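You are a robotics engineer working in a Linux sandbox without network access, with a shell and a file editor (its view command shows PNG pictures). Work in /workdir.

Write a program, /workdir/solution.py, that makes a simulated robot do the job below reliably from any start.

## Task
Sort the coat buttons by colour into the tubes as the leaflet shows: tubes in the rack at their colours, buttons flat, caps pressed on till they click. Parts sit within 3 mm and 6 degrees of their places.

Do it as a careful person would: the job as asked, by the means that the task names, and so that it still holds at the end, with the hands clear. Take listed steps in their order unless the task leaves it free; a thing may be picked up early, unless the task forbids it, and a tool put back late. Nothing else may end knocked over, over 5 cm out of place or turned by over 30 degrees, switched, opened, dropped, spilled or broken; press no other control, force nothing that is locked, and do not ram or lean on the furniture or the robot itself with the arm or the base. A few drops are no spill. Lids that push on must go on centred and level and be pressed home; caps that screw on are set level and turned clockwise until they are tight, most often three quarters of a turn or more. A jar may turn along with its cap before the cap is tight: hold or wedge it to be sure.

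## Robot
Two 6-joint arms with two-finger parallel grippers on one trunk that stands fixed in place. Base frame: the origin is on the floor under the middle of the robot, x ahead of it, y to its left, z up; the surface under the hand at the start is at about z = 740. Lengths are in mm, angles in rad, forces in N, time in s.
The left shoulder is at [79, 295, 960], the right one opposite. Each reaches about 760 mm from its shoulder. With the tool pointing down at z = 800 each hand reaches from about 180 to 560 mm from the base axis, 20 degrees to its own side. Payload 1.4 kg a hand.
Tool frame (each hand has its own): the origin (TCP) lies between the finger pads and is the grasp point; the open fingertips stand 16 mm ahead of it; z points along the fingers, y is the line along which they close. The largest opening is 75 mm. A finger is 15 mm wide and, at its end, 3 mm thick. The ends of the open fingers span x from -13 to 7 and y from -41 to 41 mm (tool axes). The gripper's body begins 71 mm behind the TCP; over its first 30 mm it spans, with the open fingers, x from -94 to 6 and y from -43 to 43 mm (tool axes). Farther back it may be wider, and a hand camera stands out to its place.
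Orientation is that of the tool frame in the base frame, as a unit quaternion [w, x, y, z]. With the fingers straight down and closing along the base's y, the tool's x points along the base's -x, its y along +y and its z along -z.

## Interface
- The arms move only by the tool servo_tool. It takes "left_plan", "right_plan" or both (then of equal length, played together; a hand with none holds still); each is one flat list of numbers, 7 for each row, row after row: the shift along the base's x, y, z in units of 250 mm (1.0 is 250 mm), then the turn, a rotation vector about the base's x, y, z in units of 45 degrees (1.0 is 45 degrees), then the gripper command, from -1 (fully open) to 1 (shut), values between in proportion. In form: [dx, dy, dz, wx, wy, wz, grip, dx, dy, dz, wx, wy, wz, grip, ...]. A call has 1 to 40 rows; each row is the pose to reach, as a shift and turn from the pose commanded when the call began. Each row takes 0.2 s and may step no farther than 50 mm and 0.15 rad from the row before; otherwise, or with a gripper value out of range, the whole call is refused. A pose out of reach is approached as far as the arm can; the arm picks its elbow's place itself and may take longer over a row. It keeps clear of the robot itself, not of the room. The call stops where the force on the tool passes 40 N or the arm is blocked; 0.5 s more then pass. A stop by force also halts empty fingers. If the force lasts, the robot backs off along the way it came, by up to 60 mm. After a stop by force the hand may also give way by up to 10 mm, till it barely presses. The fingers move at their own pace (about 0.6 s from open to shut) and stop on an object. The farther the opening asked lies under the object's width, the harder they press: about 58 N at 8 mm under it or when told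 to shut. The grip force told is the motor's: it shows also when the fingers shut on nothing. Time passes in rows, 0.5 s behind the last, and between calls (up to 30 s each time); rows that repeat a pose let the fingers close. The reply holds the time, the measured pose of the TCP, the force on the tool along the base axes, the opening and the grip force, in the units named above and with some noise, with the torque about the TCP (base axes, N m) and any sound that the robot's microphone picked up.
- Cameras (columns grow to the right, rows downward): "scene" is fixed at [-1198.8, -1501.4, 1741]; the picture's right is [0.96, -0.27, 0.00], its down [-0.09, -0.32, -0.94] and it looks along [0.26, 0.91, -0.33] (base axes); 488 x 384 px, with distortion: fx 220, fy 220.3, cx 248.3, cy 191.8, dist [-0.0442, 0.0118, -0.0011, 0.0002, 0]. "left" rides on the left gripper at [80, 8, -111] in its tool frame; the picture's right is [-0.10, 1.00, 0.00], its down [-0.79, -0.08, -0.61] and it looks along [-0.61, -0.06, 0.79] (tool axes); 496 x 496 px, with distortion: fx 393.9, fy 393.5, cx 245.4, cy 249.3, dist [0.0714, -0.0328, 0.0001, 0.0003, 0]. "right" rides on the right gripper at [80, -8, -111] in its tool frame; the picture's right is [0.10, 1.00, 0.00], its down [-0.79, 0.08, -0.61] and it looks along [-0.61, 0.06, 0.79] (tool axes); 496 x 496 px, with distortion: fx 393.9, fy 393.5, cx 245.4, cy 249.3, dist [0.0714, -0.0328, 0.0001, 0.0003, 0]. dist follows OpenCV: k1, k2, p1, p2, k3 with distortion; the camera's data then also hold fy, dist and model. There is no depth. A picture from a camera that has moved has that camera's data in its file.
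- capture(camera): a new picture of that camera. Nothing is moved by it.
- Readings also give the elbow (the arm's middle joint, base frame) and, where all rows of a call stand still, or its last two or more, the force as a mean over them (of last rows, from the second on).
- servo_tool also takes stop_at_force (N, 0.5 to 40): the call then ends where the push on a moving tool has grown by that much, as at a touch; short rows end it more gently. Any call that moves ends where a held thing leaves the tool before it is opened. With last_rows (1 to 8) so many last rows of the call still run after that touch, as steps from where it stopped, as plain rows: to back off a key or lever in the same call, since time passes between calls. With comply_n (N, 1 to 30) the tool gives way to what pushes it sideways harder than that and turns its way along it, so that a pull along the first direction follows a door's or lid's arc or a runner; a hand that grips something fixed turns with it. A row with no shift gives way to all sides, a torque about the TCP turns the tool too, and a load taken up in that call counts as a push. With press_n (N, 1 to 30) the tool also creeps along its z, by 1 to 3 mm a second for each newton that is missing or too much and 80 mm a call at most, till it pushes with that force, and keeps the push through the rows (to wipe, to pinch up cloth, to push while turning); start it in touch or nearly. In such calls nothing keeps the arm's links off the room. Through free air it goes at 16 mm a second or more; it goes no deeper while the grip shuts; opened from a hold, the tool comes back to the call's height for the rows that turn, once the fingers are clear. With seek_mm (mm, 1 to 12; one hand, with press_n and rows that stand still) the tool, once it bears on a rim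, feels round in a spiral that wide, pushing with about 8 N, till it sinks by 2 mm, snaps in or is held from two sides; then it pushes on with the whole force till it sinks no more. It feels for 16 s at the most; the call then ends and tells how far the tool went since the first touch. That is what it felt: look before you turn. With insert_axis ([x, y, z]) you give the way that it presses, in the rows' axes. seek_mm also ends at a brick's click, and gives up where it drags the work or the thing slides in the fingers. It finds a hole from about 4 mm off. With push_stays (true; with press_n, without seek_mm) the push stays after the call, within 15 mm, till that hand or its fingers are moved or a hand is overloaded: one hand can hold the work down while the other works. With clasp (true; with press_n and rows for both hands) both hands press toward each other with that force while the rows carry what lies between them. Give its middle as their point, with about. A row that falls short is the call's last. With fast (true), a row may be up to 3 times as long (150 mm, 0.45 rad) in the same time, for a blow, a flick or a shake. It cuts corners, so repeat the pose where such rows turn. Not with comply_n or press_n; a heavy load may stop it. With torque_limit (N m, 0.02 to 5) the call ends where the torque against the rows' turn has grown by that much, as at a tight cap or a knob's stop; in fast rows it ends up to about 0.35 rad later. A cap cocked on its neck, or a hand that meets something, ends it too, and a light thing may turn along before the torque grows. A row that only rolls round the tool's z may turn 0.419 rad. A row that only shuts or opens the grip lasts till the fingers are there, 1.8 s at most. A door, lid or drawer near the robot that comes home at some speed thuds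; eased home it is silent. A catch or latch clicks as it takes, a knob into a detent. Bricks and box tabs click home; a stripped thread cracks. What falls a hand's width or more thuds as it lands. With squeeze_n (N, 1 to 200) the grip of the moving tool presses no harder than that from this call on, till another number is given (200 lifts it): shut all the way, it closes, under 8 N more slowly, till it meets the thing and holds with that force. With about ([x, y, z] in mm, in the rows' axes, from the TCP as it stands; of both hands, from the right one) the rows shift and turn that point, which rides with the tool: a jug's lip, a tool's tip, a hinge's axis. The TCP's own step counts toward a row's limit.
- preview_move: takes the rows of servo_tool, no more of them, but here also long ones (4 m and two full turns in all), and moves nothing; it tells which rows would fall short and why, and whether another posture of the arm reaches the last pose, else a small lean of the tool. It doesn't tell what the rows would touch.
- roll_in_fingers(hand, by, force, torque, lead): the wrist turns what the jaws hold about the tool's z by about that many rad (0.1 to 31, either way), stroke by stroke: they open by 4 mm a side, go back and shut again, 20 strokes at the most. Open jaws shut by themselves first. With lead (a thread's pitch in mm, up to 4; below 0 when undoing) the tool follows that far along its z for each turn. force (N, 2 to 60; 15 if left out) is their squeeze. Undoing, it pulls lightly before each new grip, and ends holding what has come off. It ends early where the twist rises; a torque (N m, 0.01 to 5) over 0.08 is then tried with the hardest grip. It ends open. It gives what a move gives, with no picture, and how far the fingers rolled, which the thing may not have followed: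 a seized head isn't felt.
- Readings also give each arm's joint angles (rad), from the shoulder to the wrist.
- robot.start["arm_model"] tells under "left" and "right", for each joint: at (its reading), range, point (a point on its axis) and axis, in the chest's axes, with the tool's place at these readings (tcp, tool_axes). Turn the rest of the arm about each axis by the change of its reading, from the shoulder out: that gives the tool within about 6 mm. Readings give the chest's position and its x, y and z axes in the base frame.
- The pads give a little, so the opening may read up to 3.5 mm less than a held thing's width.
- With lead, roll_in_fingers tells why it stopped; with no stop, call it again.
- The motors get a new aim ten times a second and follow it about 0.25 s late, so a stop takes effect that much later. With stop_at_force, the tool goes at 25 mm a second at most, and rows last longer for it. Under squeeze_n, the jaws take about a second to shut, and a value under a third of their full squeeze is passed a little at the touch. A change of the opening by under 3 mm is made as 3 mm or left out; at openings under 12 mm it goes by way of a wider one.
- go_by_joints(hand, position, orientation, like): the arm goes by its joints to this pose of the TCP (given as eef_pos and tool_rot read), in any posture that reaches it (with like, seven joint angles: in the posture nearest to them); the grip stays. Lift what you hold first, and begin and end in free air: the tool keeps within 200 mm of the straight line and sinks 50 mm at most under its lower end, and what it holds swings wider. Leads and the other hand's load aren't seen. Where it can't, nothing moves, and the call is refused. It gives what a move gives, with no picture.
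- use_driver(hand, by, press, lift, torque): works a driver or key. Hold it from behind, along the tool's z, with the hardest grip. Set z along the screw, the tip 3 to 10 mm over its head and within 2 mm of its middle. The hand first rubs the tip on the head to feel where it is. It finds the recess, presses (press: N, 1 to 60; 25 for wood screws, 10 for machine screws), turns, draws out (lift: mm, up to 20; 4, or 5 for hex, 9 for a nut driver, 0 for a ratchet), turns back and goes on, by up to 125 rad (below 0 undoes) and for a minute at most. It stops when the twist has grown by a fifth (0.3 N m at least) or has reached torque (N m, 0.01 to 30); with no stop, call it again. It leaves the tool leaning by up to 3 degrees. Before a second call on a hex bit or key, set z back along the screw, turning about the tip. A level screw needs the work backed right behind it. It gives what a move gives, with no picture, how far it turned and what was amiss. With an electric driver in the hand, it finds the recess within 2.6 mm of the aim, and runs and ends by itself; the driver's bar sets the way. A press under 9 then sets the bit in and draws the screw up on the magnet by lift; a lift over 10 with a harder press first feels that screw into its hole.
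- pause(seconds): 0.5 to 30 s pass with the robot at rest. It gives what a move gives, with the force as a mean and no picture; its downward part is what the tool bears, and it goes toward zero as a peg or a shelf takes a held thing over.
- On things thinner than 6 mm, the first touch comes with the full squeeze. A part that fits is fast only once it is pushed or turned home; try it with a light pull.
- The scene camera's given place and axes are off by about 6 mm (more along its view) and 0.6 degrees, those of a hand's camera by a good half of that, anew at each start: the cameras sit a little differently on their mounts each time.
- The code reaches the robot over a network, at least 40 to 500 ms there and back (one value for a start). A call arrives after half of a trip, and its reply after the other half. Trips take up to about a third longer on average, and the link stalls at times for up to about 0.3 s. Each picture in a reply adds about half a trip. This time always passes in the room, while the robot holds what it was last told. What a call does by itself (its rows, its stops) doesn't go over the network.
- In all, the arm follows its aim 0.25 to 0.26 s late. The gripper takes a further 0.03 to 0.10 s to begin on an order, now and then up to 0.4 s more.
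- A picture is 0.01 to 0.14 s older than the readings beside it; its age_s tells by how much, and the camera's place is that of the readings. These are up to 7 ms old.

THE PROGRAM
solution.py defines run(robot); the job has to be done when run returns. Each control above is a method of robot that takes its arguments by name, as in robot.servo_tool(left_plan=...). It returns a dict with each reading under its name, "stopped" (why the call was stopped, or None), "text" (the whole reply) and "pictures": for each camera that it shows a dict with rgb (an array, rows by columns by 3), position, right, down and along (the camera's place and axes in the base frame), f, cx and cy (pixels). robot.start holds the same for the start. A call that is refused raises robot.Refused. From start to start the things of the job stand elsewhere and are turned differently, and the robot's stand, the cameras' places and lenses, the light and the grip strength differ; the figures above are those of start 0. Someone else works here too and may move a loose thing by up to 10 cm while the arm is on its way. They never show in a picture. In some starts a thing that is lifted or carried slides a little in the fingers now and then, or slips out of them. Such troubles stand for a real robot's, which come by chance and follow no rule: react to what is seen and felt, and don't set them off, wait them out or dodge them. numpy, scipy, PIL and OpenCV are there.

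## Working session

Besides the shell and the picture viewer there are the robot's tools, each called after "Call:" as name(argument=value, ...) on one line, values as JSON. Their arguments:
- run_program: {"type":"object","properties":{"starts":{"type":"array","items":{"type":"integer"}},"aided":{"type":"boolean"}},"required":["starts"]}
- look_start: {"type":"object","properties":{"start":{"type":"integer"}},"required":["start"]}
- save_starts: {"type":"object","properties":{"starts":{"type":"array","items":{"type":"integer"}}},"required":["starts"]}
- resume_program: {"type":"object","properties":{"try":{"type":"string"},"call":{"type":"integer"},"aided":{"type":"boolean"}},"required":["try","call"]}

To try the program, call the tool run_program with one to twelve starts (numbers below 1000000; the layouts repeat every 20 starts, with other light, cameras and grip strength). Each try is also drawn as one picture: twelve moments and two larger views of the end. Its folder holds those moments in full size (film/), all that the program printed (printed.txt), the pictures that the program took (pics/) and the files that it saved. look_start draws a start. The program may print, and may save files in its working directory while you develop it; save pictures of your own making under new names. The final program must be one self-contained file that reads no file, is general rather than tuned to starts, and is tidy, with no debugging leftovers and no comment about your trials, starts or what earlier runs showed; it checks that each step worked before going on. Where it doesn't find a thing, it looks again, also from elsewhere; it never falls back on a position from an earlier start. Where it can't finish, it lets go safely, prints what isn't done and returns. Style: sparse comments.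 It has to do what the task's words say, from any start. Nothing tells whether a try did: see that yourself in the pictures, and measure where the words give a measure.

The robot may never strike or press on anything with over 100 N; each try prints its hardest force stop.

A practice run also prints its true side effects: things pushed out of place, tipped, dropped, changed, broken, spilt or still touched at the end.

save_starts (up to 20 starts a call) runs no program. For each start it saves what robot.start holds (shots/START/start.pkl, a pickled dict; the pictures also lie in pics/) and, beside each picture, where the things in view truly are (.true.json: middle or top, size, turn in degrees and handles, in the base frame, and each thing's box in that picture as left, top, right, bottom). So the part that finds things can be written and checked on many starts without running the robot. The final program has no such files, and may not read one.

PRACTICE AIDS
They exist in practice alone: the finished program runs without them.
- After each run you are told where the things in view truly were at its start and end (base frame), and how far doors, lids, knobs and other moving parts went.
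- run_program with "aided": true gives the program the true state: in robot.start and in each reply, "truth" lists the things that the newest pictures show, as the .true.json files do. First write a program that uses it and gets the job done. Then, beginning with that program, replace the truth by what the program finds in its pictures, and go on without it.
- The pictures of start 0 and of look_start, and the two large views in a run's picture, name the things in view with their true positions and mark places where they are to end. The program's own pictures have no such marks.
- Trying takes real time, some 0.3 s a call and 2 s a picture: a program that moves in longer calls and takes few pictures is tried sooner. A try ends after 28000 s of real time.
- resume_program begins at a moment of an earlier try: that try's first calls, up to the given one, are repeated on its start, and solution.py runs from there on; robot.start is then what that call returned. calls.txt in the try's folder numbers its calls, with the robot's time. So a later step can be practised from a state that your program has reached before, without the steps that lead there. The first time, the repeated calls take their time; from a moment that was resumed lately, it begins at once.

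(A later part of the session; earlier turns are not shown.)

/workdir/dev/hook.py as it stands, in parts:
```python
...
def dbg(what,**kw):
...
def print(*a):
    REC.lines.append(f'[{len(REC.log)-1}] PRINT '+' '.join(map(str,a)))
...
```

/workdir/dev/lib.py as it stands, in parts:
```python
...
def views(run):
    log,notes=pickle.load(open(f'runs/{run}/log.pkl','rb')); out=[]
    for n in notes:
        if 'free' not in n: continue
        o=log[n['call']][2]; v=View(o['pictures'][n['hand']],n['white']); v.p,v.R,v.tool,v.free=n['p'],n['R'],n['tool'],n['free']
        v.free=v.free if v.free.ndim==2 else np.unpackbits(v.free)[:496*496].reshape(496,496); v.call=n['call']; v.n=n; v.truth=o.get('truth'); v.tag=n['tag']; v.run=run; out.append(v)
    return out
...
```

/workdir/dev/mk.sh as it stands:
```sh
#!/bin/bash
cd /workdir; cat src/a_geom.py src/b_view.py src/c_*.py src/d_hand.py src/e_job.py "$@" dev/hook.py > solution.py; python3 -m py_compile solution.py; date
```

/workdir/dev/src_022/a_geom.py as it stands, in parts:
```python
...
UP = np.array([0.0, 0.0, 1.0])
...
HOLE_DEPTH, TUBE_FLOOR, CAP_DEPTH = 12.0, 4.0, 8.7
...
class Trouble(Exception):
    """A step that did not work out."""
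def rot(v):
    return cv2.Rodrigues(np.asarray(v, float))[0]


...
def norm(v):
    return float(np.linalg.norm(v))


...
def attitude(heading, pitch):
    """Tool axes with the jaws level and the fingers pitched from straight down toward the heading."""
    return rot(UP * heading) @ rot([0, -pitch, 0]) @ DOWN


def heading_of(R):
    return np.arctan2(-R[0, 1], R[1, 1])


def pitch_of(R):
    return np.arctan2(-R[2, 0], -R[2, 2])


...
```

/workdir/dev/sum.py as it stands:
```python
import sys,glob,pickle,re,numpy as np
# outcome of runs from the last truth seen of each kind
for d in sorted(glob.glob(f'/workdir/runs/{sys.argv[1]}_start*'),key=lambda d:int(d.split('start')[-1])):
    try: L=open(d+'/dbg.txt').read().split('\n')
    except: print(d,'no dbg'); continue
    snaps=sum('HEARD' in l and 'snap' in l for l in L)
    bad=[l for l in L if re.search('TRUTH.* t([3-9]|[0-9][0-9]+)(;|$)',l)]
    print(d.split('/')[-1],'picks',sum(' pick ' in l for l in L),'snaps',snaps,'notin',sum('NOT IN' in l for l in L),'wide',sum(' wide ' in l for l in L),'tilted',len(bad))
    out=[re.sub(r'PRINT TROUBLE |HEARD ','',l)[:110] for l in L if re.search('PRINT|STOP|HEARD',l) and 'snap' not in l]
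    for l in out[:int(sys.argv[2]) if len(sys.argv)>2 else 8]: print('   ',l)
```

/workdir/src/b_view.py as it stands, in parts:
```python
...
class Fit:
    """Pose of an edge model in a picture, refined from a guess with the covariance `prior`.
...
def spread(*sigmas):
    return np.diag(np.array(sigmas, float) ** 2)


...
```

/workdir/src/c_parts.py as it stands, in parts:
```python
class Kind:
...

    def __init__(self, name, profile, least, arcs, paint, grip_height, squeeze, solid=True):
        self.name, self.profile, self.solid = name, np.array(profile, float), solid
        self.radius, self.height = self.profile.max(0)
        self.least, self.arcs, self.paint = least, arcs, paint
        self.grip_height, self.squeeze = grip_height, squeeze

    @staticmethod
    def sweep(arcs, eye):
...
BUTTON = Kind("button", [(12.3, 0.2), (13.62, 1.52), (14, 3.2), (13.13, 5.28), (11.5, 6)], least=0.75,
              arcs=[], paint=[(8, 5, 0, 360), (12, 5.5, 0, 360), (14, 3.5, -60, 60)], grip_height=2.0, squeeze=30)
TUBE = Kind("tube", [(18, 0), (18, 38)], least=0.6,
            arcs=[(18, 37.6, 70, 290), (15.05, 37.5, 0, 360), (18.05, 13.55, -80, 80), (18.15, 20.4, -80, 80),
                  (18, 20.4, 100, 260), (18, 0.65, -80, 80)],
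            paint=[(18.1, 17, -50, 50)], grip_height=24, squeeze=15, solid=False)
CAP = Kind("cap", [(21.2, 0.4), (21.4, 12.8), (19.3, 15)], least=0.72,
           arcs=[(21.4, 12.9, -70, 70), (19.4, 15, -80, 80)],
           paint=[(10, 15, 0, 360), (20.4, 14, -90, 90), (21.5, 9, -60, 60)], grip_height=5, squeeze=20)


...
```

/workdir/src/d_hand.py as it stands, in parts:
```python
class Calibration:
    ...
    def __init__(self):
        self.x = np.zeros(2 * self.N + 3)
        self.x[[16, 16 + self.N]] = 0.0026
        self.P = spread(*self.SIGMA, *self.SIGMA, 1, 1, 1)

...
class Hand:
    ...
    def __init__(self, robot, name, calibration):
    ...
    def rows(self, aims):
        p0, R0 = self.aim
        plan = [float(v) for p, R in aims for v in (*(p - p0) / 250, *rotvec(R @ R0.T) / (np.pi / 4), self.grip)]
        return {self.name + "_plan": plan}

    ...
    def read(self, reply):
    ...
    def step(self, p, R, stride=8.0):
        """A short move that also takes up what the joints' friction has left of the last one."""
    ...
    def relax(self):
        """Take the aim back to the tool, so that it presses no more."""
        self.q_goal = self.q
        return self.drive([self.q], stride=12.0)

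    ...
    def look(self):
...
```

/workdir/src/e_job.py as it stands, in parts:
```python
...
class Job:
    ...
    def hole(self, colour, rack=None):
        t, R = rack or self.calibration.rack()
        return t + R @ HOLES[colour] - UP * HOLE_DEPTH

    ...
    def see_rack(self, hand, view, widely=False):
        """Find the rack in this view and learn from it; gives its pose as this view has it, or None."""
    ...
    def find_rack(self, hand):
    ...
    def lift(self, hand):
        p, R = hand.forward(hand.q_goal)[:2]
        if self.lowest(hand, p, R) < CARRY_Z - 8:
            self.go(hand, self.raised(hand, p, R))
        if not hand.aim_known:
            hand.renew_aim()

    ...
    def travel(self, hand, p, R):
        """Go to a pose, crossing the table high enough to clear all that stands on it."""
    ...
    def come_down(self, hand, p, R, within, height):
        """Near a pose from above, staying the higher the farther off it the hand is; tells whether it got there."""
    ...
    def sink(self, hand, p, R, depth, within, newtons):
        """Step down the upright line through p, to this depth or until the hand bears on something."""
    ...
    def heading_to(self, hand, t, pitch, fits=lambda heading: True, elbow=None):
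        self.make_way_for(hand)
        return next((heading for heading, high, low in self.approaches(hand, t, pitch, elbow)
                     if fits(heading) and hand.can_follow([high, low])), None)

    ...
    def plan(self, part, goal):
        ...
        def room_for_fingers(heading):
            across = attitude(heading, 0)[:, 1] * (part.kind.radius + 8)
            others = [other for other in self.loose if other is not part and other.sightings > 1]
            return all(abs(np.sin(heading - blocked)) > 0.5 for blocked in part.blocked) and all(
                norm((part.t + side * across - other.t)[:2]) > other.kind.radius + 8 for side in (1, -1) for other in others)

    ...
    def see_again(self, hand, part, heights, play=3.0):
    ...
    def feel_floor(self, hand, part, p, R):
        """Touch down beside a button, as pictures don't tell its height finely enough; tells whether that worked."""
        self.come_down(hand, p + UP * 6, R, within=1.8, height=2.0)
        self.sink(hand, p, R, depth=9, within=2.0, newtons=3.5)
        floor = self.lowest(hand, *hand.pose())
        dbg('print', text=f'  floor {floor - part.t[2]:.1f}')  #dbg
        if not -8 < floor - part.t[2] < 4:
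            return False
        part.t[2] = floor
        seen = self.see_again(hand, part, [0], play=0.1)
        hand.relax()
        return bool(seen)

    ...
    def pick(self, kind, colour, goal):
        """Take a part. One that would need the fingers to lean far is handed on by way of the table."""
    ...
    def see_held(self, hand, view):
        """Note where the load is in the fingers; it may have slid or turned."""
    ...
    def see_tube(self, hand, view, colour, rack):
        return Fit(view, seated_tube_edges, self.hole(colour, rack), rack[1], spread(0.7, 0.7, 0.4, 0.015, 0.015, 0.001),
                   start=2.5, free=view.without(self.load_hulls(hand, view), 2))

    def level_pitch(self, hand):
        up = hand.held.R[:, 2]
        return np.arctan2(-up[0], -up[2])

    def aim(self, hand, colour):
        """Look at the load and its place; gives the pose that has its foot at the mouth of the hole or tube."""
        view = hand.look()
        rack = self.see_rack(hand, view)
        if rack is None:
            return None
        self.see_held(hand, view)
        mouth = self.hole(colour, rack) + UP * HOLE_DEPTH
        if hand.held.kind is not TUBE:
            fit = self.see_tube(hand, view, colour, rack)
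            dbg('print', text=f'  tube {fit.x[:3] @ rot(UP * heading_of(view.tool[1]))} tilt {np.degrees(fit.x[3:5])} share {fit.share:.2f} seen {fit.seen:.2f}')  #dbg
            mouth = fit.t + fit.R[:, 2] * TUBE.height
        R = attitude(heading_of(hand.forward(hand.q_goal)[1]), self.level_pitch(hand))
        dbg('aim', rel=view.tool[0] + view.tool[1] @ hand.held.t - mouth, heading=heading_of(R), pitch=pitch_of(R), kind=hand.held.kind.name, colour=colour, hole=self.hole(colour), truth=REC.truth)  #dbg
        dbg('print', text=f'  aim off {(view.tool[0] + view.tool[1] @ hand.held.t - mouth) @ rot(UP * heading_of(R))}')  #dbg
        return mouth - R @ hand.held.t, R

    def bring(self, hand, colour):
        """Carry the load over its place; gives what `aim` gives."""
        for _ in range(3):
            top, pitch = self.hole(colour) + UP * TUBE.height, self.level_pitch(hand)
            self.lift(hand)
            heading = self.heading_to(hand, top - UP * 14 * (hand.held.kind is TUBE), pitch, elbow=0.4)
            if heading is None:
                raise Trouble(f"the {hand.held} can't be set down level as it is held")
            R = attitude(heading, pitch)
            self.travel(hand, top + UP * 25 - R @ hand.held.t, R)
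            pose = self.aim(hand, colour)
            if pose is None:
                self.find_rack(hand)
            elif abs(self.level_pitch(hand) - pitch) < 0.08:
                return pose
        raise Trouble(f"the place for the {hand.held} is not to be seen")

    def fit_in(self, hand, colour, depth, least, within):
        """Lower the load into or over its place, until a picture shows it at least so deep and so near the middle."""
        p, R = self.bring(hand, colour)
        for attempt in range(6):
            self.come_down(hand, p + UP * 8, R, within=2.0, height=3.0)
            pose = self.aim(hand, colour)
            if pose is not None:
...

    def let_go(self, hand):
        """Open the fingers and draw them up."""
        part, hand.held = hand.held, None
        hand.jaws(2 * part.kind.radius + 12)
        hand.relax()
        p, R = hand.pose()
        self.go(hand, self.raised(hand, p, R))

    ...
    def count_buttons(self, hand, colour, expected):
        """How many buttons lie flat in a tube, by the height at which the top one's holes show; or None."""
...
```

```bash
cd /workdir && awk -F'[][]' '$2>=630 && $2<=925' runs/023_start10/dbg.txt | grep -v "  tube " | cut -c1-130 | awk 'NR<14 || (NR>38)' | head -75
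```

```text
[630]   count 1 [39.3 -2.5 -3.9  0.1]
[630]   TRUTH tube 535 79 771 t0; button 534 80 759 t0
[632] pick yellow button left pitch 16 swing 0.0
[635]   see yellow button [ 0.4 -5.9  0.7] z 744.6
[638]   see yellow button [-0.5 -0.4  0.4] z 745.0
[645]     sink 7.7 4.9 3.2 1.8 0.3 -0.0 -0.0 | xy [ 0.7 -0.7] worst [0.7 0.8] N 3.6
[645]   floor -0.6
[646]   see yellow button [0.5 0.9 0.0] z 744.4
[649]   grip miss [ 0.6 -1.0 -0.3] width 26.8
[654]   held [ 1.3 -0.0  0.1] tilt -0.2 share 1.00 seen 0.71 w 26.8
[654]   aim off [-0.5 -1.3 22.8]
[657]   held [ 1.3 -0.1  0.1] tilt -0.0 share 1.00 seen 0.71 w 26.8
[657]   aim off [-0.8 -1.0  6.5]
[697]   NOT IN
[701]     down n 3 low -6.0 end [1.3 0.4 0.8] maxN 0.8
[702]   held [-0.0 -0.0  0.0] tilt 0.0 share 1.00 seen 0.73 w 26.8
[702]   aim off [-0.6  0.8  8.8]
[706]     sink 8.8 4.9 0.3 1.5 -1.3 | xy [-0.9 -1.0] worst [3.3 1.0] N -1.0
[707]   held [-0.0 -0.0  0.0] tilt 0.0 share 0.89 seen 0.71 w 26.8
[707]   aim off [-1.5 -1.4 -1.9]
[707]   NOT IN
[712]   held [-0.0  0.0  0.0] tilt 0.0 share 1.00 seen 0.71 w 26.7
[712]   aim off [ 1.4 -1.2 10.0]
[717]     sink 10.0 10.3 3.7 2.4 0.7 -0.4 | xy [-2.0  2.0] worst [2.0 2.8] N -1.7
[718]   held [ 0.1  0.1 -0.0] tilt 0.2 share 0.92 seen 0.71 w 26.7
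[718]   aim off [-2.8  2.1 -1.2]
[718]   NOT IN
[720] PRINT Trouble: the yellow button does not go into its place
[737]     sink 10.9 7.7 5.4 2.7 1.9 -0.7 -2.1 -2.5 -2.6 -2.9 | xy [-0.3  0.3] worst [2.2 1.3] N 4.5
[742] pick yellow button left pitch 16 swing 0.0
[745]   see yellow button [-1.0  1.3 -0.7] z 739.3
[749]   see yellow button [-0.1 -0.3 -0.5] z 738.7
[755]     sink 7.3 6.0 4.2 1.8 1.7 1.7 | xy [-0.2 -0.1] worst [0.0 0.0] N 4.0
[755]   floor 1.2
[756]   see yellow button [-1.9  0.8  0.0] z 739.9
[764]   grip miss [-2.6  0.0 -0.5] width 26.8
[769]   held [ 1.7 -0.1  0.2] tilt -0.1 share 1.00 seen 0.67 w 26.8
[769]   aim off [ 0.4 -0.8 24.4]
[772]   held [ 1.7 -0.1  0.1] tilt -0.1 share 1.00 seen 0.67 w 26.8
[772]   aim off [0.7 0.9 9.7]
[783]     sink 9.7 5.6 3.9 3.8 1.1 -0.3 -0.5 -0.6 -0.7 -0.7 -0.8 -1.4 | xy [ 0.2 -0.2] worst [0.4 1.3] N 3.5
[784]   held [-0.8 -0.1 -0.0] tilt -0.1 share 0.59 seen 0.71 w 26.8
[784]   wide [-0.4  0.0  1.1] tilt [ 0.0 -6.9 -0.0] share 0.84 n 38 52
[784]   aim off [-2.5  0.1  0.6]
[784]   NOT IN
[788] PRINT Trouble: a pose is out of reach
[803]     sink 13.0 11.0 8.3 6.4 2.5 1.1 1.0 0.3 | xy [-1.3 -1.2] worst [1.3 1.2] N 4.1
[808] pick yellow button left pitch 16 swing 0.0
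[811]   see yellow button [ 1.8 -1.7 -1.2] z 738.8
[815]   see yellow button [-0.0 -0.2 -0.6] z 738.1
[820]     sink 4.6 2.2 2.2 2.0 | xy [-1.1 -0.8] worst [0.0 0.0] N 3.5
[820]   floor 1.5
[821]   see yellow button [-0.7  2.5  0.0] z 739.6
[825]   grip miss [ 0.6 -0.6 -0.4] width 26.7
[830]   held [ 1.5 -0.1  0.2] tilt -0.3 share 1.00 seen 0.70 w 26.7
[830]   aim off [ 2.8 -1.4 27.1]
[832]   held [ 1.6 -0.1  0.2] tilt -0.2 share 0.97 seen 0.71 w 26.7
[832]   aim off [-2.7 -0.2  9.1]
[843]     sink 9.1 4.2 0.0 0.3 2.7 0.2 -0.4 -0.8 -0.8 -0.9 -1.0 -1.2 | xy [0.9 0.3] worst [2.0 1.0] N 3.1
[844]   held [ 1.5 -0.1  0.2] tilt -0.3 share 1.00 seen 0.71 w 26.7
[844]   aim off [ 1.2  0.9 -0.4]
[844]   NOT IN
[847]   held [ 1.5 -0.1  0.2] tilt -0.3 share 1.00 seen 0.71 w 26.7
[847]   aim off [0.6 0.9 7.9]
[856]     sink 7.9 3.7 3.4 1.7 2.0 0.6 -0.5 -0.8 -0.9 -1.1 | xy [-0.0 -0.1] worst [0.6 0.4] N 2.5
[857]   held [-0.8 -0.1 -0.0] tilt -0.1 share 0.59 seen 0.71 w 26.7
[857]   wide [-2.0  0.1  2.4] tilt [-0.2 -4.7  0.0] share 0.83 n 38 52
[857]   aim off [-4.1  0.2  1.8]
[857]   NOT IN
[868]     down n 10 low -6.2 end [ 1.2  1.6 -2.8] maxN 1.5
[869]   held [0.0 0.0 0.0] tilt 0.0 share 0.54 seen 0.70 w 26.7
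[869]   wide [ 2.9 -0.2 -2.0] tilt [ 0.2  4.6 -0.1] share 1.00 n 34 64
[869]   aim off [2.6 0.5 6.1]
[879]     sink 6.1 7.4 4.5 1.6 1.7 1.7 1.1 0.6 -0.4 -0.6 -1.2 | xy [ 0.6 -1.2] worst [1.1 1.8] N 1.9
[880]   held [ 0.0 -0.0 -0.0] tilt 0.0 share 0.97 seen 0.71 w 26.7
```

```bash
cd /workdir && cat > dev/t39.py <<'E'
exec(open('dev/lib.py').read())
for d in sorted(glob.glob(f'runs/{sys.argv[1]}*')):
    log,notes=pickle.load(open(d+'/log.pkl','rb')); rows={}
    for i,n in enumerate(notes):
        if n['tag']=='view': v=n
        if n['tag']=='rack': r=n
        if n['tag']=='path': last=n
        if n['tag']=='aim' and n['call']-last['call']==1:
            t,Q=v['rack']; foot=v['tool'][0]+v['tool'][1]@v['held'][2]
            e=(r['dt']+np.cross(np.radians(r['dr']),foot-t))@rot(UP*n['heading'])
            rows.setdefault((v['hand'],n['kind'],last['name']),[]).append(np.r_[e,np.degrees(n['pitch']),last['path'][-1][-1]])
    for k,a in sorted(rows.items()):
        if len(a)>2: print(d[-7:],*k,len(a),np.mean(a,0).round(1),np.std(a,0)[:3].round(1))
E
python3 dev/t39.py 023
```

```text
start10 left button down 31 [ 0.1 -0.1  0.4 15.  -0.5] [0.9 0.5 0.5]
start10 left button sink 31 [-0.1  0.1 -0.3 13.2  1.8] [0.3 0.5 0.6]
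start10 right button down 3 [ 0.5 -0.2  0.1 24.3 -0.3] [0.3 0.1 0.1]
start10 right button sink 3 [-0.  -0.1 -0.6 24.3  2.1] [0.4 0.5 0.1]
start14 left button down 14 [ 0.  -0.2  0.3 -0.4  0.7] [0.5 0.3 0.5]
start14 left button sink 14 [-0.2  0.1 -0.2 -1.3  2.1] [0.4 0.4 0.2]
start14 right cap down 4 [ 0.3 -0.2 -0.3  6.8  1.4] [0.2 0.3 0.3]
start14 right cap sink 4 [ 0.2 -0.2 -0.3  6.8  1.2] [0.2 0.2 0.3]
start14 right tube down 6 [-0.2 -0.2 -0.2  2.3  0.3] [0.4 0.3 0.5]
start14 right tube sink 6 [-0.3  0.1 -0.5  2.1  1.4] [0.4 0.2 0.5]
_start3 left button down 36 [ 0.1 -0.   0.1 10.1  0.3] [0.3 0.3 0.3]
_start3 left button sink 36 [-0.  -0.1 -0.2  9.9  2.2] [0.2 0.3 0.4]
_start3 right cap down 5 [0.2 0.1 0.1 2.  0.9] [0.2 0.3 0.3]
_start3 right cap sink 5 [ 0.1  0.  -0.2  2.   2.4] [0.3 0.3 0.4]
_start3 right tube down 6 [-0.   0.3  0.4  1.1  1.4] [0.2 0.3 0.3]
_start3 right tube sink 6 [-0.2  0.3  0.   1.1  2.5] [0.2 0.1 0.4]
_start6 left button down 11 [ 0.  -0.2  0.1 11.3  0.9] [0.4 0.5 0.4]
_start6 left button sink 11 [-0.1  0.1 -0.  11.1  1.1] [0.2 0.3 0.3]
_start6 right button down 5 [ 0.2  0.2  0.1 15.6  0.3] [0.3 0.3 0.4]
_start6 right button sink 5 [ 0.2 -0.2 -0.  14.1  3.9] [0.3 0.3 0.1]
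_start6 right cap down 5 [ 0.1 -0.2  0.3  8.2  1.3] [0.2 0.3 0.2]
_start6 right cap sink 5 [0.1 0.3 0.  8.2 2.9] [0.2 0.2 0.2]
_start6 right tube down 5 [ 0.2  0.1  0.3 13.3  1.5] [0.3 0.5 0.1]
_start6 right tube sink 5 [-0.   0.8  0.1 13.3  2.6] [0.4 0.5 0.2]
```

```bash
cd /workdir && cat > dev/t40.py <<'E'
exec(open('dev/lib.py').read())
S=[]
for d in sorted(glob.glob(f'runs/{sys.argv[1]}*')):
    run=d.split('/')[1]; log,notes=pickle.load(open(d+'/log.pkl','rb')); V={v.call:v for v in views(run)}; k=9; g=None
    for n in notes:
        if n['tag']=='view':
            if not n['held']: k=0; g=None
            elif g is None: g=n['held']
        if n['tag']=='path' and n['name']=='sink':
            if g is None: N=n['path'][-1][-1]
            else: k=9
        if n['tag']=='aim' and n['kind']=='button' and k<2:
            k+=1; v=V[n['call']]; T=[t for t in n['truth'] if norm(np.array(t['centre'][:2])-n['hole'][:2])<25 and 'rack' not in t['name']]
            b=[t for t in T if 'button' in t['name'] and t['centre'][2]>785]; tb=[t for t in T if 'tube' in t['name']]
            if not b or not tb: continue
            true=np.array(b[0]['centre'])-tb[0]['centre']-UP*22
            nxt=[m for m in notes if m['tag']=='view' and m['call']>n['call']][0]
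            if not nxt['held']: continue
            p,R=v.tool; est=p+R@nxt['held'][2]; foot=est-(n['rel']-true)   # true foot in the view's frame (before the update)
            S.append((run[-7:],n['colour'],v,g,foot,rot(UP*n['heading']),N,np.degrees(n['pitch']),b[0]['tilt']))
print(len(S))
E0=np.array([((v.tool[0]+v.tool[1]@g[2]-foot)@H) for _,_,v,g,foot,H,N,pi,tl in S]); print('gripped - true',E0.mean(0),E0.std(0))
for r in sorted({s[0] for s in S}): m=np.array([s[0]==r for s in S]); print('  ',r,m.sum(),E0[m].mean(0),E0[m].std(0))
A=np.array([[1,s[6]-4,np.sin(np.radians(s[7]))] for s in S]); print(np.linalg.lstsq(A,E0,rcond=None)[0]); print('tilt',np.mean([s[8] for s in S]))
for up,sx,sz in ((0,1.2,.3),(0,.5,.5),(.7,.5,.5),(.7,.3,.7),(.7,.7,.3),(.7,.3,.3),(.7,.2,.2),(1,.3,.3),(.7,3,3)):
    E=[]
    for _,col,v,g,foot,H,N,pi,tl in S:
        p,R=v.tool; ax=np.kron(np.eye(2),R@g[3]); f=Fit(v,BUTTON.edges,p+R@g[2]+UP*up,R@g[3],ax@spread(sx,.5,sz,.01,.012,.01)@ax.T,3.5); E.append(np.r_[(f.t-foot)@H,f.share])
    E=np.array(E); print(up,sx,sz,E.mean(0),E.std(0),np.percentile(np.abs(E[:,0]),[90,100]))
E
python3 dev/t40.py 023
```

```text
102
gripped - true [-0.29 -0.01 -0.25] [1.04 0.45 0.5 ]
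   _start3 26 [-0.73  0.17 -0.21] [0.97 0.53 0.63]
   _start6 22 [ 0.68 -0.01 -0.42] [0.82 0.32 0.47]
   start10 32 [-0.71 -0.05 -0.26] [0.91 0.46 0.4 ]
   start14 22 [-0.12 -0.15 -0.13] [0.73 0.37 0.42]
[[ 0.34  0.02 -0.44]
 [-0.1  -0.06  0.05]
 [-3.06  0.02  0.85]]
tilt 0.696078431372549
0 1.2 0.3 [ 0.62 -0.06 -0.16  0.88] [0.74 0.44 0.51 0.17] [1.56 2.61]
0 0.5 0.5 [ 0.09 -0.04  0.14  0.82] [0.92 0.45 0.62 0.25] [1.51 3.06]
0.7 0.5 0.5 [-0.11 -0.02  0.59  0.89] [0.84 0.45 0.61 0.15] [1.35 3.09]
0.7 0.3 0.7 [-0.22 -0.01  0.69  0.88] [0.95 0.45 0.77 0.14] [1.54 2.99]
0.7 0.7 0.3 [ 0.01 -0.03  0.49  0.9 ] [0.74 0.44 0.52 0.15] [1.12 3.02]
0.7 0.3 0.3 [-0.18 -0.02  0.56  0.82] [0.91 0.45 0.59 0.24] [1.43 3.12]
0.7 0.2 0.2 [-0.26  0.01  0.47  0.63] [0.99 0.47 0.52 0.34] [1.56 3.14]
1 0.3 0.3 [-0.26 -0.    0.77  0.84] [0.9  0.44 0.56 0.22] [1.48 3.15]
0.7 3 3 [ 0.11 -0.04  0.45  0.94] [0.79 0.45 0.84 0.08] [1.17 2.92]
```

```bash
cd /workdir && python3 - <<'E'
def sub(f,a,b):
    s=open(f).read(); assert s.count(a)==1,(f,a,s.count(a)); open(f,'w').write(s.replace(a,b))
def between(f,a,b,new):
    s=open(f).read(); i=s.index(a); j=s.index(b,i); open(f,'w').write(s[:i]+new+s[j:])
c,d,e='src/c_parts.py','src/d_hand.py','src/e_job.py'
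between(e,'    def aim(','    def let_go','''    def aim(self, hand, colour):
        """Look at the load and its place; gives the middle of the hole's or tube's mouth, or None."""
        view = hand.look()
        rack = self.see_rack(hand, view)
        if rack is None:
            return None
        self.see_held(hand, view)
        mouth = self.hole(colour, rack) + UP * HOLE_DEPTH
        if hand.held.kind is not TUBE:
            fit = self.see_tube(hand, view, colour, rack)
            dbg('print', text=f'  tube {fit.x[:3] @ rot(UP * heading_of(view.tool[1]))} tilt {np.degrees(fit.x[3:5])} share {fit.share:.2f} seen {fit.seen:.2f}') if fit.share < 0.75 or norm(fit.x[:2]) > 1 else None  #dbg
            mouth = fit.t + fit.R[:, 2] * TUBE.height
        dbg('aim', rel=view.tool[0] + view.tool[1] @ hand.held.t - mouth, heading=heading_of(view.tool[1]), pitch=pitch_of(view.tool[1]), kind=hand.held.kind.name, colour=colour, hole=self.hole(colour), truth=REC.truth)  #dbg
        dbg('print', text=f'  aim off {(view.tool[0] + view.tool[1] @ hand.held.t - mouth) @ rot(UP * heading_of(view.tool[1]))}')  #dbg
        return mouth

    def bring(self, hand, colour):
        """Carry the load to just above its place; gives the mouth's middle and the attitude that has the load level."""
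        for _ in range(4):
            top, pitch = self.hole(colour) + UP * TUBE.height, self.level_pitch(hand)
            self.lift(hand)
            heading = self.heading_to(hand, top - UP * 14 * (hand.held.kind is TUBE), pitch, elbow=0.4)
            if heading is None:
                raise Trouble(f"the {hand.held} can't be set down level as it is held")
            R = attitude(heading, pitch)
            self.travel(hand, top + UP * 25 - R @ hand.held.t, R)
            mouth = self.aim(hand, colour)
            if mouth is not None and abs(self.level_pitch(hand) - pitch) < hand.held.kind.tilt:
                self.come_down(hand, mouth + UP * 8 - R @ hand.held.t, R, within=2.0, height=3.0)
                mouth = self.aim(hand, colour)
            if mouth is None:
                self.find_rack(hand)
            elif abs(self.level_pitch(hand) - pitch) < hand.held.kind.tilt:
                return mouth, R
        raise Trouble(f"the place for the {hand.held} is not to be seen")

    def fit_in(self, hand, colour, depth, least, within):
        """Lower the load into or over its place, until a picture shows it at least so deep and so near the middle."""
        mouth = None
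        for attempt in range(7):
            if mouth is None:
                mouth, R = self.bring(hand, colour)
            self.sink(hand, mouth - R @ hand.held.t, R, depth, within=0.7, newtons=3.0 + 0.4 * attempt)
            mouth = self.aim(hand, colour)
            if mouth is None or abs(self.level_pitch(hand) - pitch_of(R)) > hand.held.kind.tilt:
                mouth = None
                continue
            p = mouth - R @ hand.held.t
            miss = hand.miss(p, R)
            if miss[2] < -least and norm(miss[:2]) < within + 0.1 * attempt:
                return
            dbg('print', text='  NOT IN')  #dbg
            hand.relax()
            for _ in range(4):
                if hand.miss(p, R)[2] < 3:
                    self.step(hand, p + miss * [1, 1, 0] + UP * 5, R)
        raise Trouble(f"the {hand.held} does not go into its place")

''')
sub(c,'def __init__(self, name, profile, least, arcs, paint, grip_height, squeeze, solid=True):','def __init__(self, name, profile, least, arcs, paint, grip_height, squeeze, tilt, solid=True):')
sub(c,'''        self.grip_height, self.squeeze = grip_height, squeeze
''','''        self.grip_height, self.squeeze = grip_height, squeeze
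        self.tilt = tilt  # how far off level it may be put in its place
''')
sub(c,'''              arcs=[], paint=[(8, 5, 0, 360), (12, 5.5, 0, 360), (14, 3.5, -60, 60)], grip_height=2.0, squeeze=30)''','''              arcs=[], paint=[(8, 5, 0, 360), (12, 5.5, 0, 360), (14, 3.5, -60, 60)],
              grip_height=2.0, squeeze=30, tilt=0.17)''')
sub(c,'grip_height=24, squeeze=15, solid=False','grip_height=24, squeeze=15, tilt=0.07, solid=False')
sub(c,'''(21.5, 9, -60, 60)], grip_height=5, squeeze=20)''','''(21.5, 9, -60, 60)],
           grip_height=5, squeeze=20, tilt=0.07)''')
sub(e,'''        part.t[2] = floor
        seen =''','''        part.t[2] = floor + 0.5  # the arm gives a little more under the touch than it reads
        seen =''')
sub(e,'''            others = [other for other in self.loose if other is not part and other.sightings > 1]
''','''            others = [other for other in self.loose if other.sightings > 1
                      and norm((other.t - part.t)[:2]) > other.kind.radius + part.kind.radius - 6]
''')
E
cat > dev/e9.py <<'E'

import itertools
def _put(self, colour):
    hand = self.pick(BUTTON, colour, self.hole(colour) + UP * TUBE.height)
    mouth, R = self.bring(hand, colour)
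    off = np.array(next(self.offs), float)
    self.sink(hand, mouth + rot(UP * heading_of(R)) @ (off * [1, 1, 0]) - R @ hand.held.t, R, 1.0 - off[2], within=0.7, newtons=3.0)
    self.aim(hand, colour)
    dbg('print', text=f'RELEASE {off} n {self.in_rack[colour]} pitch {np.degrees(pitch_of(R)):.0f}'); dbg('truth', near=self.hole(colour))
    self.let_go(hand)
    self.in_rack[colour] += 1
    self.count_buttons(hand, colour, self.in_rack[colour])
Job.put_button = _put
_open = Job.open_steps
Job.open_steps = lambda s: [x for x in _open(s) if x[0].__name__ != 'put_cap']
Job.offs = itertools.cycle([(-2, 0, 0), (2, 0, 0), (0, 2.5, 0), (2.7, 0, 0), (-2.7, 0, 0), (0, 0, 3), (0, -2.5, 0), (-3.5, 0, 0), (3.5, 0, 0), (2, 0, 2), (-2, 0, 2)])
E
dev/mk.sh dev/e9.py
```

```text
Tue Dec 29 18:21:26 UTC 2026
```

```bash
cd /workdir && python3 - <<'E'
def sub(f,a,b):
    s=open(f).read(); assert s.count(a)==1,(f,a,s.count(a)); open(f,'w').write(s.replace(a,b))
c,d,e='src/c_parts.py','src/d_hand.py','src/e_job.py'
sub(e,'''        part.t[2] = floor + 0.5  # the arm gives a little more under the touch than it reads
        seen = self.see_again(hand, part, [0], play=0.1)
''','''        part.t[2] = floor
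        seen = self.see_again(hand, part, [0], play=0.1)
        part.t[2] += 0.5  # the arm gives a little more under the touch than it reads
''')
sub(c,'grip_height=2.0','grip_height=1.5')
E
dev/mk.sh dev/e9.py; awk -F'[][]' '$2>=900 && $2<=925' runs/023_start10/dbg.txt | cut -c1-130 | tail -8; awk -F'[][]' '$2>=1355 && $2<=1390' runs/023_start10/dbg.txt | cut -c1-130 | tail -8;  awk -F'[][]' '$2>=685 && $2<=706' runs/023_start14/dbg.txt | cut -c1-130 | tail -8; awk -F'[][]' '$2>=1095 && $2<=1138' runs/023_start6/dbg.txt | cut -c1-130 | grep -v " F " | tail -12
```

```text
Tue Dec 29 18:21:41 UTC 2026
[904]   see yellow button [-3.0 -7.3  1.7] z 745.6
[907]   see yellow button [-1.3  0.6  0.9] z 746.5
[916]     sink 4.8 3.6 1.1 0.1 -0.2 -0.3 -0.3 -0.3 | xy [ 0.1 -0.6] worst [0.2 1.3] N 3.8
[916]   floor -0.9
[917]   see yellow button [0.4 1.1 0.0] z 745.6
[920]   grip miss [ 1.5 -0.4  5.5] width 0.0
[921] PRINT Trouble: the yellow button was missed
[923] pick cream button left pitch 16 swing 0.0
[1368]     sink 12.8 10.1 8.6 5.7 3.2 1.1 0.6 -0.8 -0.8 -0.9 | xy [0.7 0.4] worst [1.1 0.6] N 4.2
[1374] pick cream button right pitch 23 swing 0.0
[1377]   see cream button [ 3.5 10.8 -2.0] z 738.0
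[1381]   see cream button [-0.5 -1.2 -0.1] z 737.9
[1387]     sink 6.8 5.4 4.7 4.5 4.6 | xy [-0.5  0.1] worst [0.0 0.0] N 3.9
[1387]   floor 4.0
[1388] PRINT Trouble: the fingers did not get down to the cream button
[1390] pick cream button right pitch 23 swing 0.6
[690]   TRUTH tube 414 -8 771 t0; button 413 -9 771 t0; button 414 -9 765 t0; button 413 -8 759 t0
[692] pick cream button left pitch 16 swing 0.0
[695]   see cream button [ 7.0 -1.6 -8.6] z 735.1
[699]   see cream button [1.6 0.6 1.4] z 736.5
[702]     down n 4 low 2.7 end [1.2 2.7 7.4] maxN 7.4
[704]     sink 8.7 8.6 8.7 | xy [-1.0 -0.4] worst [0.0 0.0] N 9.8
[704]   floor 8.1
[705] PRINT Trouble: the fingers did not get down to the cream button
[1108]   held [ 0.3  0.0 -0.9] tilt 0.3 share 0.65 seen 0.77 w 42.2
[1108]   wide [ 0.3  0.0 -0.9] tilt [ 0.1  0.4 -0.0] share 0.66 n 75 76
[1108]   tube [0.2 0.2 0.0] tilt [-0.2  0.1] share 0.70 seen 0.25
[1108]   aim off [-1.2  0.0 -7.4]
[1112] press cream right pitch 9
[1115]   cap [-0.6  0.1  0.2] tilt [-0.9  0.2] share 0.43
[1115] PRINT Trouble: the cream cap does not sit level on its tube
[1116] press cream right pitch 9
[1120]   cap [-0.9  0.5  1.4] tilt [ 0.5 -0.4] share 0.53
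[1130]     sink 5.5 3.9 3.0 -0.2 -1.2 -1.2 -1.6 | xy [-0.2 -0.4] worst [1.2 0.4] N 4.5
[1134] HEARD heard: snap
[1138] PRINT {'blue': 3, 'yellow': 3, 'pink': 3, 'cream': 2} {'pink', 'yellow', 'blue', 'cream'} []
```

Call:
run_program(starts=[8,9,11,15], aided=true)

```text
start 8: the program ran to its end; ended at 760 s after 729 calls; force stops 0; side effects: none; picture: runs/024_start8/film.png
truly, at the start (base frame, mm): tube rack middle [345.0, 8.0, 752.0], turned 170.0 degrees; blue-banded tube middle [466.0, -173.0, 763.0], turned -82.0 degrees; coat button middle [323.0, 337.0, 747.0], turned -37.0 degrees; coat button middle [410.0, 282.0, 747.0], turned -88.0 degrees; yellow-banded tube middle [324.0, -194.0, 763.0], turned -82.0 degrees; coat button middle [443.0, 338.0, 747.0], turned -45.0 degrees; coat button middle [294.0, 282.0, 747.0], turned -50.0 degrees; coat button middle [382.0, 224.0, 747.0], turned -9.0 degrees; coat button middle [351.0, 283.0, 747.0], turned -45.0 degrees; coat button middle [435.0, 225.0, 747.0], turned -47.0 degrees; cream-banded tube middle [395.0, -184.0, 763.0], turned -82.0 degrees; coat button middle [385.0, 338.0, 747.0], turned -69.0 degrees; coat button middle [323.0, 224.0, 747.0], turned -91.0 degrees; tube cap middle [405.0, -254.0, 751.0], turned -82.0 degrees; tube cap middle [548.0, -233.0, 751.0], turned -82.0 degrees; tube cap middle [334.0, -264.0, 751.0], turned -82.0 degrees
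truly, at the end (base frame, mm): tube rack middle [344.0, 7.0, 752.0], turned 170.0 degrees; blue-banded tube middle [440.0, -15.0, 771.0], turned -64.0 degrees; coat button middle [440.0, -16.0, 765.0], turned -92.0 degrees; coat button middle [440.0, -15.0, 759.0], turned -127.0 degrees; coat button middle [441.0, -16.0, 771.0], turned -79.0 degrees; yellow-banded tube middle [376.0, -4.0, 771.0], turned -60.0 degrees; coat button middle [377.0, -4.0, 771.0], turned -97.0 degrees; coat button middle [376.0, -5.0, 765.0], turned -131.0 degrees; coat button middle [376.0, -3.0, 759.0], turned -40.0 degrees; pink-banded tube middle [310.0, 7.0, 771.0], turned -48.0 degrees; coat button middle [310.0, 7.0, 771.0], turned -131.0 degrees; coat button middle [310.0, 7.0, 765.0], turned -93.0 degrees; cream-banded tube middle [246.0, 18.0, 771.0], turned -43.0 degrees; coat button middle [246.0, 17.0, 759.0], turned -133.0 degrees; coat button middle [246.0, 17.0, 765.0], turned -175.0 degrees; tube cap middle [405.0, -254.0, 751.0], turned -82.0 degrees

start 9: the program ran to its end; ended at 635 s after 689 calls; force stops 0; side effects: none; picture: runs/024_start9/film.png
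truly, at the start (base frame, mm): tube rack middle [411.0, -43.0, 752.0], turned 168.0 degrees; blue-banded tube middle [423.0, -247.0, 763.0], turned -75.0 degrees; coat button middle [391.0, 248.0, 747.0], turned -35.0 degrees; coat button middle [478.0, 195.0, 747.0], turned -87.0 degrees; coat button middle [334.0, 139.0, 747.0], turned -87.0 degrees; yellow-banded tube middle [284.0, -284.0, 763.0], turned -75.0 degrees; coat button middle [510.0, 252.0, 747.0], turned -44.0 degrees; coat button middle [363.0, 192.0, 747.0], turned -49.0 degrees; coat button middle [452.0, 137.0, 747.0], turned -8.0 degrees; pink-banded tube middle [492.0, -229.0, 763.0], turned -75.0 degrees; coat button middle [337.0, 250.0, 747.0], turned -34.0 degrees; coat button middle [419.0, 195.0, 747.0], turned -44.0 degrees; coat button middle [505.0, 139.0, 747.0], turned -46.0 degrees; cream-banded tube middle [353.0, -266.0, 763.0], turned -75.0 degrees; coat button middle [452.0, 251.0, 747.0], turned -68.0 degrees; coat button middle [393.0, 135.0, 747.0], turned -89.0 degrees
truly, at the end (base frame, mm): tube rack middle [411.0, -43.0, 752.0], turned 168.0 degrees; blue-banded tube middle [507.0, -70.0, 771.0], turned -57.0 degrees; coat button middle [506.0, -70.0, 771.0], turned -61.0 degrees; coat button middle [506.0, -70.0, 759.0], turned -113.0 degrees; yellow-banded tube middle [442.0, -55.0, 771.0], turned -45.0 degrees; coat button middle [443.0, -56.0, 759.0], turned -58.0 degrees; coat button middle [442.0, -56.0, 765.0], turned -63.0 degrees; coat button middle [443.0, -55.0, 771.0], turned -33.0 degrees; pink-banded tube middle [377.0, -42.0, 771.0], turned -41.0 degrees; coat button middle [378.0, -42.0, 759.0], turned -80.0 degrees; coat button middle [377.0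, -42.0, 771.0], turned -76.0 degrees; coat button middle [376.0, -41.0, 765.0], turned -173.0 degrees; cream-banded tube middle [314.0, -27.0, 771.0], turned -33.0 degrees; coat button middle [315.0, -27.0, 765.0], turned -108.0 degrees; coat button middle [314.0, -28.0, 759.0], turned -115.0 degrees; tube cap middle [372.0, -334.0, 751.0], turned -75.0 degrees

start 11: the program ran to its end; ended at 772 s after 694 calls; force stops 0; side effects: none; picture: runs/024_start11/film.png
truly, at the start (base frame, mm): tube rack middle [418.0, -94.0, 752.0], turned 21.0 degrees; blue-banded tube middle [443.0, -288.0, 763.0], turned -100.0 degrees; coat button middle [399.0, 173.0, 747.0], turned -34.0 degrees; coat button middle [489.0, 122.0, 747.0], turned -85.0 degrees; yellow-banded tube middle [301.0, -263.0, 763.0], turned -100.0 degrees; coat button middle [464.0, 63.0, 747.0], turned -6.0 degrees; pink-banded tube middle [514.0, -300.0, 763.0], turned -100.0 degrees; coat button middle [517.0, 67.0, 747.0], turned -44.0 degrees; cream-banded tube middle [372.0, -275.0, 763.0], turned -100.0 degrees; coat button middle [461.0, 177.0, 747.0], turned -67.0 degrees; tube cap middle [360.0, -345.0, 751.0], turned -100.0 degrees; tube cap middle [502.0, -370.0, 751.0], turned -100.0 degrees; tube cap middle [289.0, -332.0, 751.0], turned -100.0 degrees; tube cap middle [431.0, -357.0, 751.0], turned -100.0 degrees; tube tray middle [401.0, -317.0, 746.0], turned -100.0 degrees; coat button tray middle [431.0, 119.0, 746.0], turned -89.0 degrees
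truly, at the end (base frame, mm): tube rack middle [418.0, -94.0, 752.0], turned 21.0 degrees; blue-banded tube middle [323.0, -124.0, 771.0], turned -61.0 degrees; coat button middle [324.0, -124.0, 771.0], turned -72.0 degrees; coat button middle [322.0, -125.0, 765.0], turned -120.0 degrees; coat button middle [322.0, -124.0, 759.0], turned -110.0 degrees; yellow-banded tube middle [385.0, -100.0, 771.0], turned -77.0 degrees; coat button middle [385.0, -101.0, 759.0], turned -91.0 degrees; coat button middle [386.0, -100.0, 765.0], turned -63.0 degrees; coat button middle [386.0, -99.0, 771.0], turned -30.0 degrees; pink-banded tube middle [446.0, -76.0, 771.0], turned -66.0 degrees; coat button middle [447.0, -75.0, 759.0], turned -56.0 degrees; coat button middle [445.0, -74.0, 771.0], turned -62.0 degrees; coat button middle [446.0, -76.0, 765.0], turned -48.0 degrees; cream-banded tube middle [508.0, -52.0, 771.0], turned -73.0 degrees; coat button middle [509.0, -53.0, 759.0], turned -100.0 degrees; coat button middle [507.0, -52.0, 765.0], turned -131.0 degrees

start 15: the program ran to its end; ended at 657 s after 694 calls; force stops 0; side effects: none; picture: runs/024_start15/film.png
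truly, at the start (base frame, mm): tube rack middle [406.0, 55.0, 752.0], turned 7.0 degrees; blue-banded tube middle [440.0, -117.0, 763.0], turned -84.0 degrees; coat button middle [394.0, 419.0, 747.0], turned -33.0 degrees; coat button middle [484.0, 369.0, 747.0], turned -84.0 degrees; coat button middle [342.0, 307.0, 747.0], turned -85.0 degrees; yellow-banded tube middle [297.0, -133.0, 763.0], turned -84.0 degrees; coat button middle [368.0, 362.0, 747.0], turned -46.0 degrees; coat button middle [460.0, 310.0, 747.0], turned -5.0 degrees; pink-banded tube middle [511.0, -110.0, 763.0], turned -84.0 degrees; coat button middle [340.0, 418.0, 747.0], turned -31.0 degrees; coat button middle [425.0, 367.0, 747.0], turned -42.0 degrees; coat button middle [513.0, 314.0, 747.0], turned -43.0 degrees; cream-banded tube middle [368.0, -125.0, 763.0], turned -84.0 degrees; coat button middle [456.0, 424.0, 747.0], turned -66.0 degrees; coat button middle [401.0, 306.0, 747.0], turned -87.0 degrees; tube cap middle [376.0, -196.0, 751.0], turned -84.0 degrees
truly, at the end (base frame, mm): tube rack middle [405.0, 55.0, 752.0], turned 7.0 degrees; pink-banded tube middle [437.0, 64.0, 771.0], turned -61.0 degrees; coat button middle [437.0, 65.0, 771.0], turned -90.0 degrees; coat button middle [437.0, 66.0, 765.0], turned -82.0 degrees; coat button middle [438.0, 65.0, 759.0], turned -81.0 degrees; cream-banded tube middle [503.0, 74.0, 771.0], turned -55.0 degrees; coat button middle [504.0, 74.0, 765.0], turned -115.0 degrees; coat button middle [502.0, 72.0, 759.0], turned -119.0 degrees; tube cap middle [376.0, -196.0, 751.0], turned -84.0 degrees; tube cap middle [519.0, -180.0, 751.0], turned -84.0 degrees; tube cap middle [304.0, -203.0, 751.0], turned -84.0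 degrees; tube cap middle [447.0, -188.0, 751.0], turned -84.0 degrees; coat button tray middle [429.0, 362.0, 746.0], turned -88.0 degrees; tube tray middle [408.0, -157.0, 746.0], turned -84.0 degrees
```

```bash
cd /workdir; python3 dev/sum.py 024 22 | cut -c1-90; python3 - <<'E'
import re,glob,collections
R=collections.defaultdict(list)
for d in sorted(glob.glob('runs/024_*')):
    L=open(d+'/dbg.txt').read().split('\n')
    for i,l in enumerate(L):
        if 'RELEASE' in l:
            est=re.search(r'\[[-\d. ]+\]$',L[i-1])[0].replace('  ',' '); after=[m for m in L[i+2:i+9] if 'TRUTH' in m][0]
            tb=lambda m:max([(int(z),int(t)) for z,t in re.findall(r'button \S+ \S+ (\d+) t(\d+)',m)] or [(0,0)])
            R[re.search(r'RELEASE (\[.*\])',l)[1]].append(f'{est}t{tb(L[i+1])[1]}>{tb(after)[0]-700}t{tb(after)[1]}')
for k,v in R.items(): print(k,' '.join(v))
E
```

```text
024_start8 picks 16 snaps 0 notin 2 wide 6 tilted 0
    [687] PRINT Trouble: the fingers did not get down to the cream button
    [729] PRINT {'blue': 3, 'yellow': 3, 'pink': 3, 'cream': 2} set() []
024_start9 picks 15 snaps 0 notin 0 wide 6 tilted 3
    [689] PRINT {'blue': 3, 'yellow': 3, 'pink': 3, 'cream': 2} set() []
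024_start11 picks 15 snaps 0 notin 0 wide 4 tilted 0
    [694] PRINT {'blue': 3, 'yellow': 3, 'pink': 3, 'cream': 2} set() []
024_start15 picks 15 snaps 0 notin 0 wide 10 tilted 0
    [694] PRINT {'blue': 3, 'yellow': 3, 'pink': 3, 'cream': 2} set() []
[-2.0  0.0  0.0] [-1.9 -0.5 -0.0]t1>59t0 [-1.2 -0.1 -1.3]t1>59t0 [-3.1 -0.3 0.1]t0>59t0 [-0.9 -0.1 -0.4]t1>59t0
[2.0 0.0 0.0] [ 0.7 -0.6 -0.2]t0>65t0 [ 1.5 0.1 -1.4]t1>65t0 [ 0.0 0.1 -0.1]t1>65t0 [ 2.6 -0.3 -1.2]t0>65t0
[0.0 2.5 0.0] [-1.0 2.5 -0.6]t1>71t0 [ 0.4 2.4 -1.7]t1>71t0 [-1.6 3.2 -0.7]t0>71t0 [-0.7 1.1 0.5]t0>71t0
[2.7 0.0 0.0] [ 2.6 -0.3 -0.1]t0>59t0 [ 2.9 0.1 -1.6]t0>59t0 [ 2.3 -0.1 -1.5]t0>59t0 [ 0.0 -0.9 -2.2]t0>59t0
[-2.7  0.0  0.0] [-3.0 -0.2 -0.2]t0>65t0 [-2.2 -0.3 -1.1]t1>65t0 [-4.0 -0.0 -0.8]t0>65t0 [-3.3 -0.2 -0.6]t0>65t0
[0.0 0.0 3.0] [-1.9 -0.9 1.0]t0>71t0 [-0.0 -0.5 1.0]t0>71t0 [ 0.1 -0.3 2.3]t1>71t0 [-1.5 -0.4 1.4]t0>71t0
[ 0.0 -2.5  0.0] [-0.4 -2.4 -1.3]t1>59t0 [ 1.0 -2.7 -0.9]t0>59t0 [-1.2 -1.2 -0.8]t1>59t0 [-1.8 -2.3 -0.9]t0>59t0
[-3.5  0.0  0.0] [-4.0 -0.4 -0.3]t0>65t0 [-1.7 -0.1 0.1]t0>65t0 [-2.8 0.4 -1.5]t1>65t0 [-7.3 -0.6 0.4]t1>65t180
[3.5 0.0 0.0] [ 0.2 -0.9 0.6]t1>71t0 [ 3.3 -0.3 -2.7]t1>71t0 [ 2.3 1.5 -1.2]t1>71t0 [ 1.9 -0.1 -1.3]t1>71t0
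[2.0 0.0 2.0] [2.0 0.3 0.4]t1>59t0 [ 3.6 -0.6 1.6]t0>59t0 [0.8 0.1 1.3]t1>59t0 [ 0.9 -0.7 0.6]t0>59t0
[-2.0  0.0  2.0] [-2.8 -0.3 -0.8]t0>65t0 [-1.4 0.2 1.5]t1>65t0 [-2.8 -0.5 0.1]t1>65t0 [-5.3 -0.8 -0.0]t0>65t0
```

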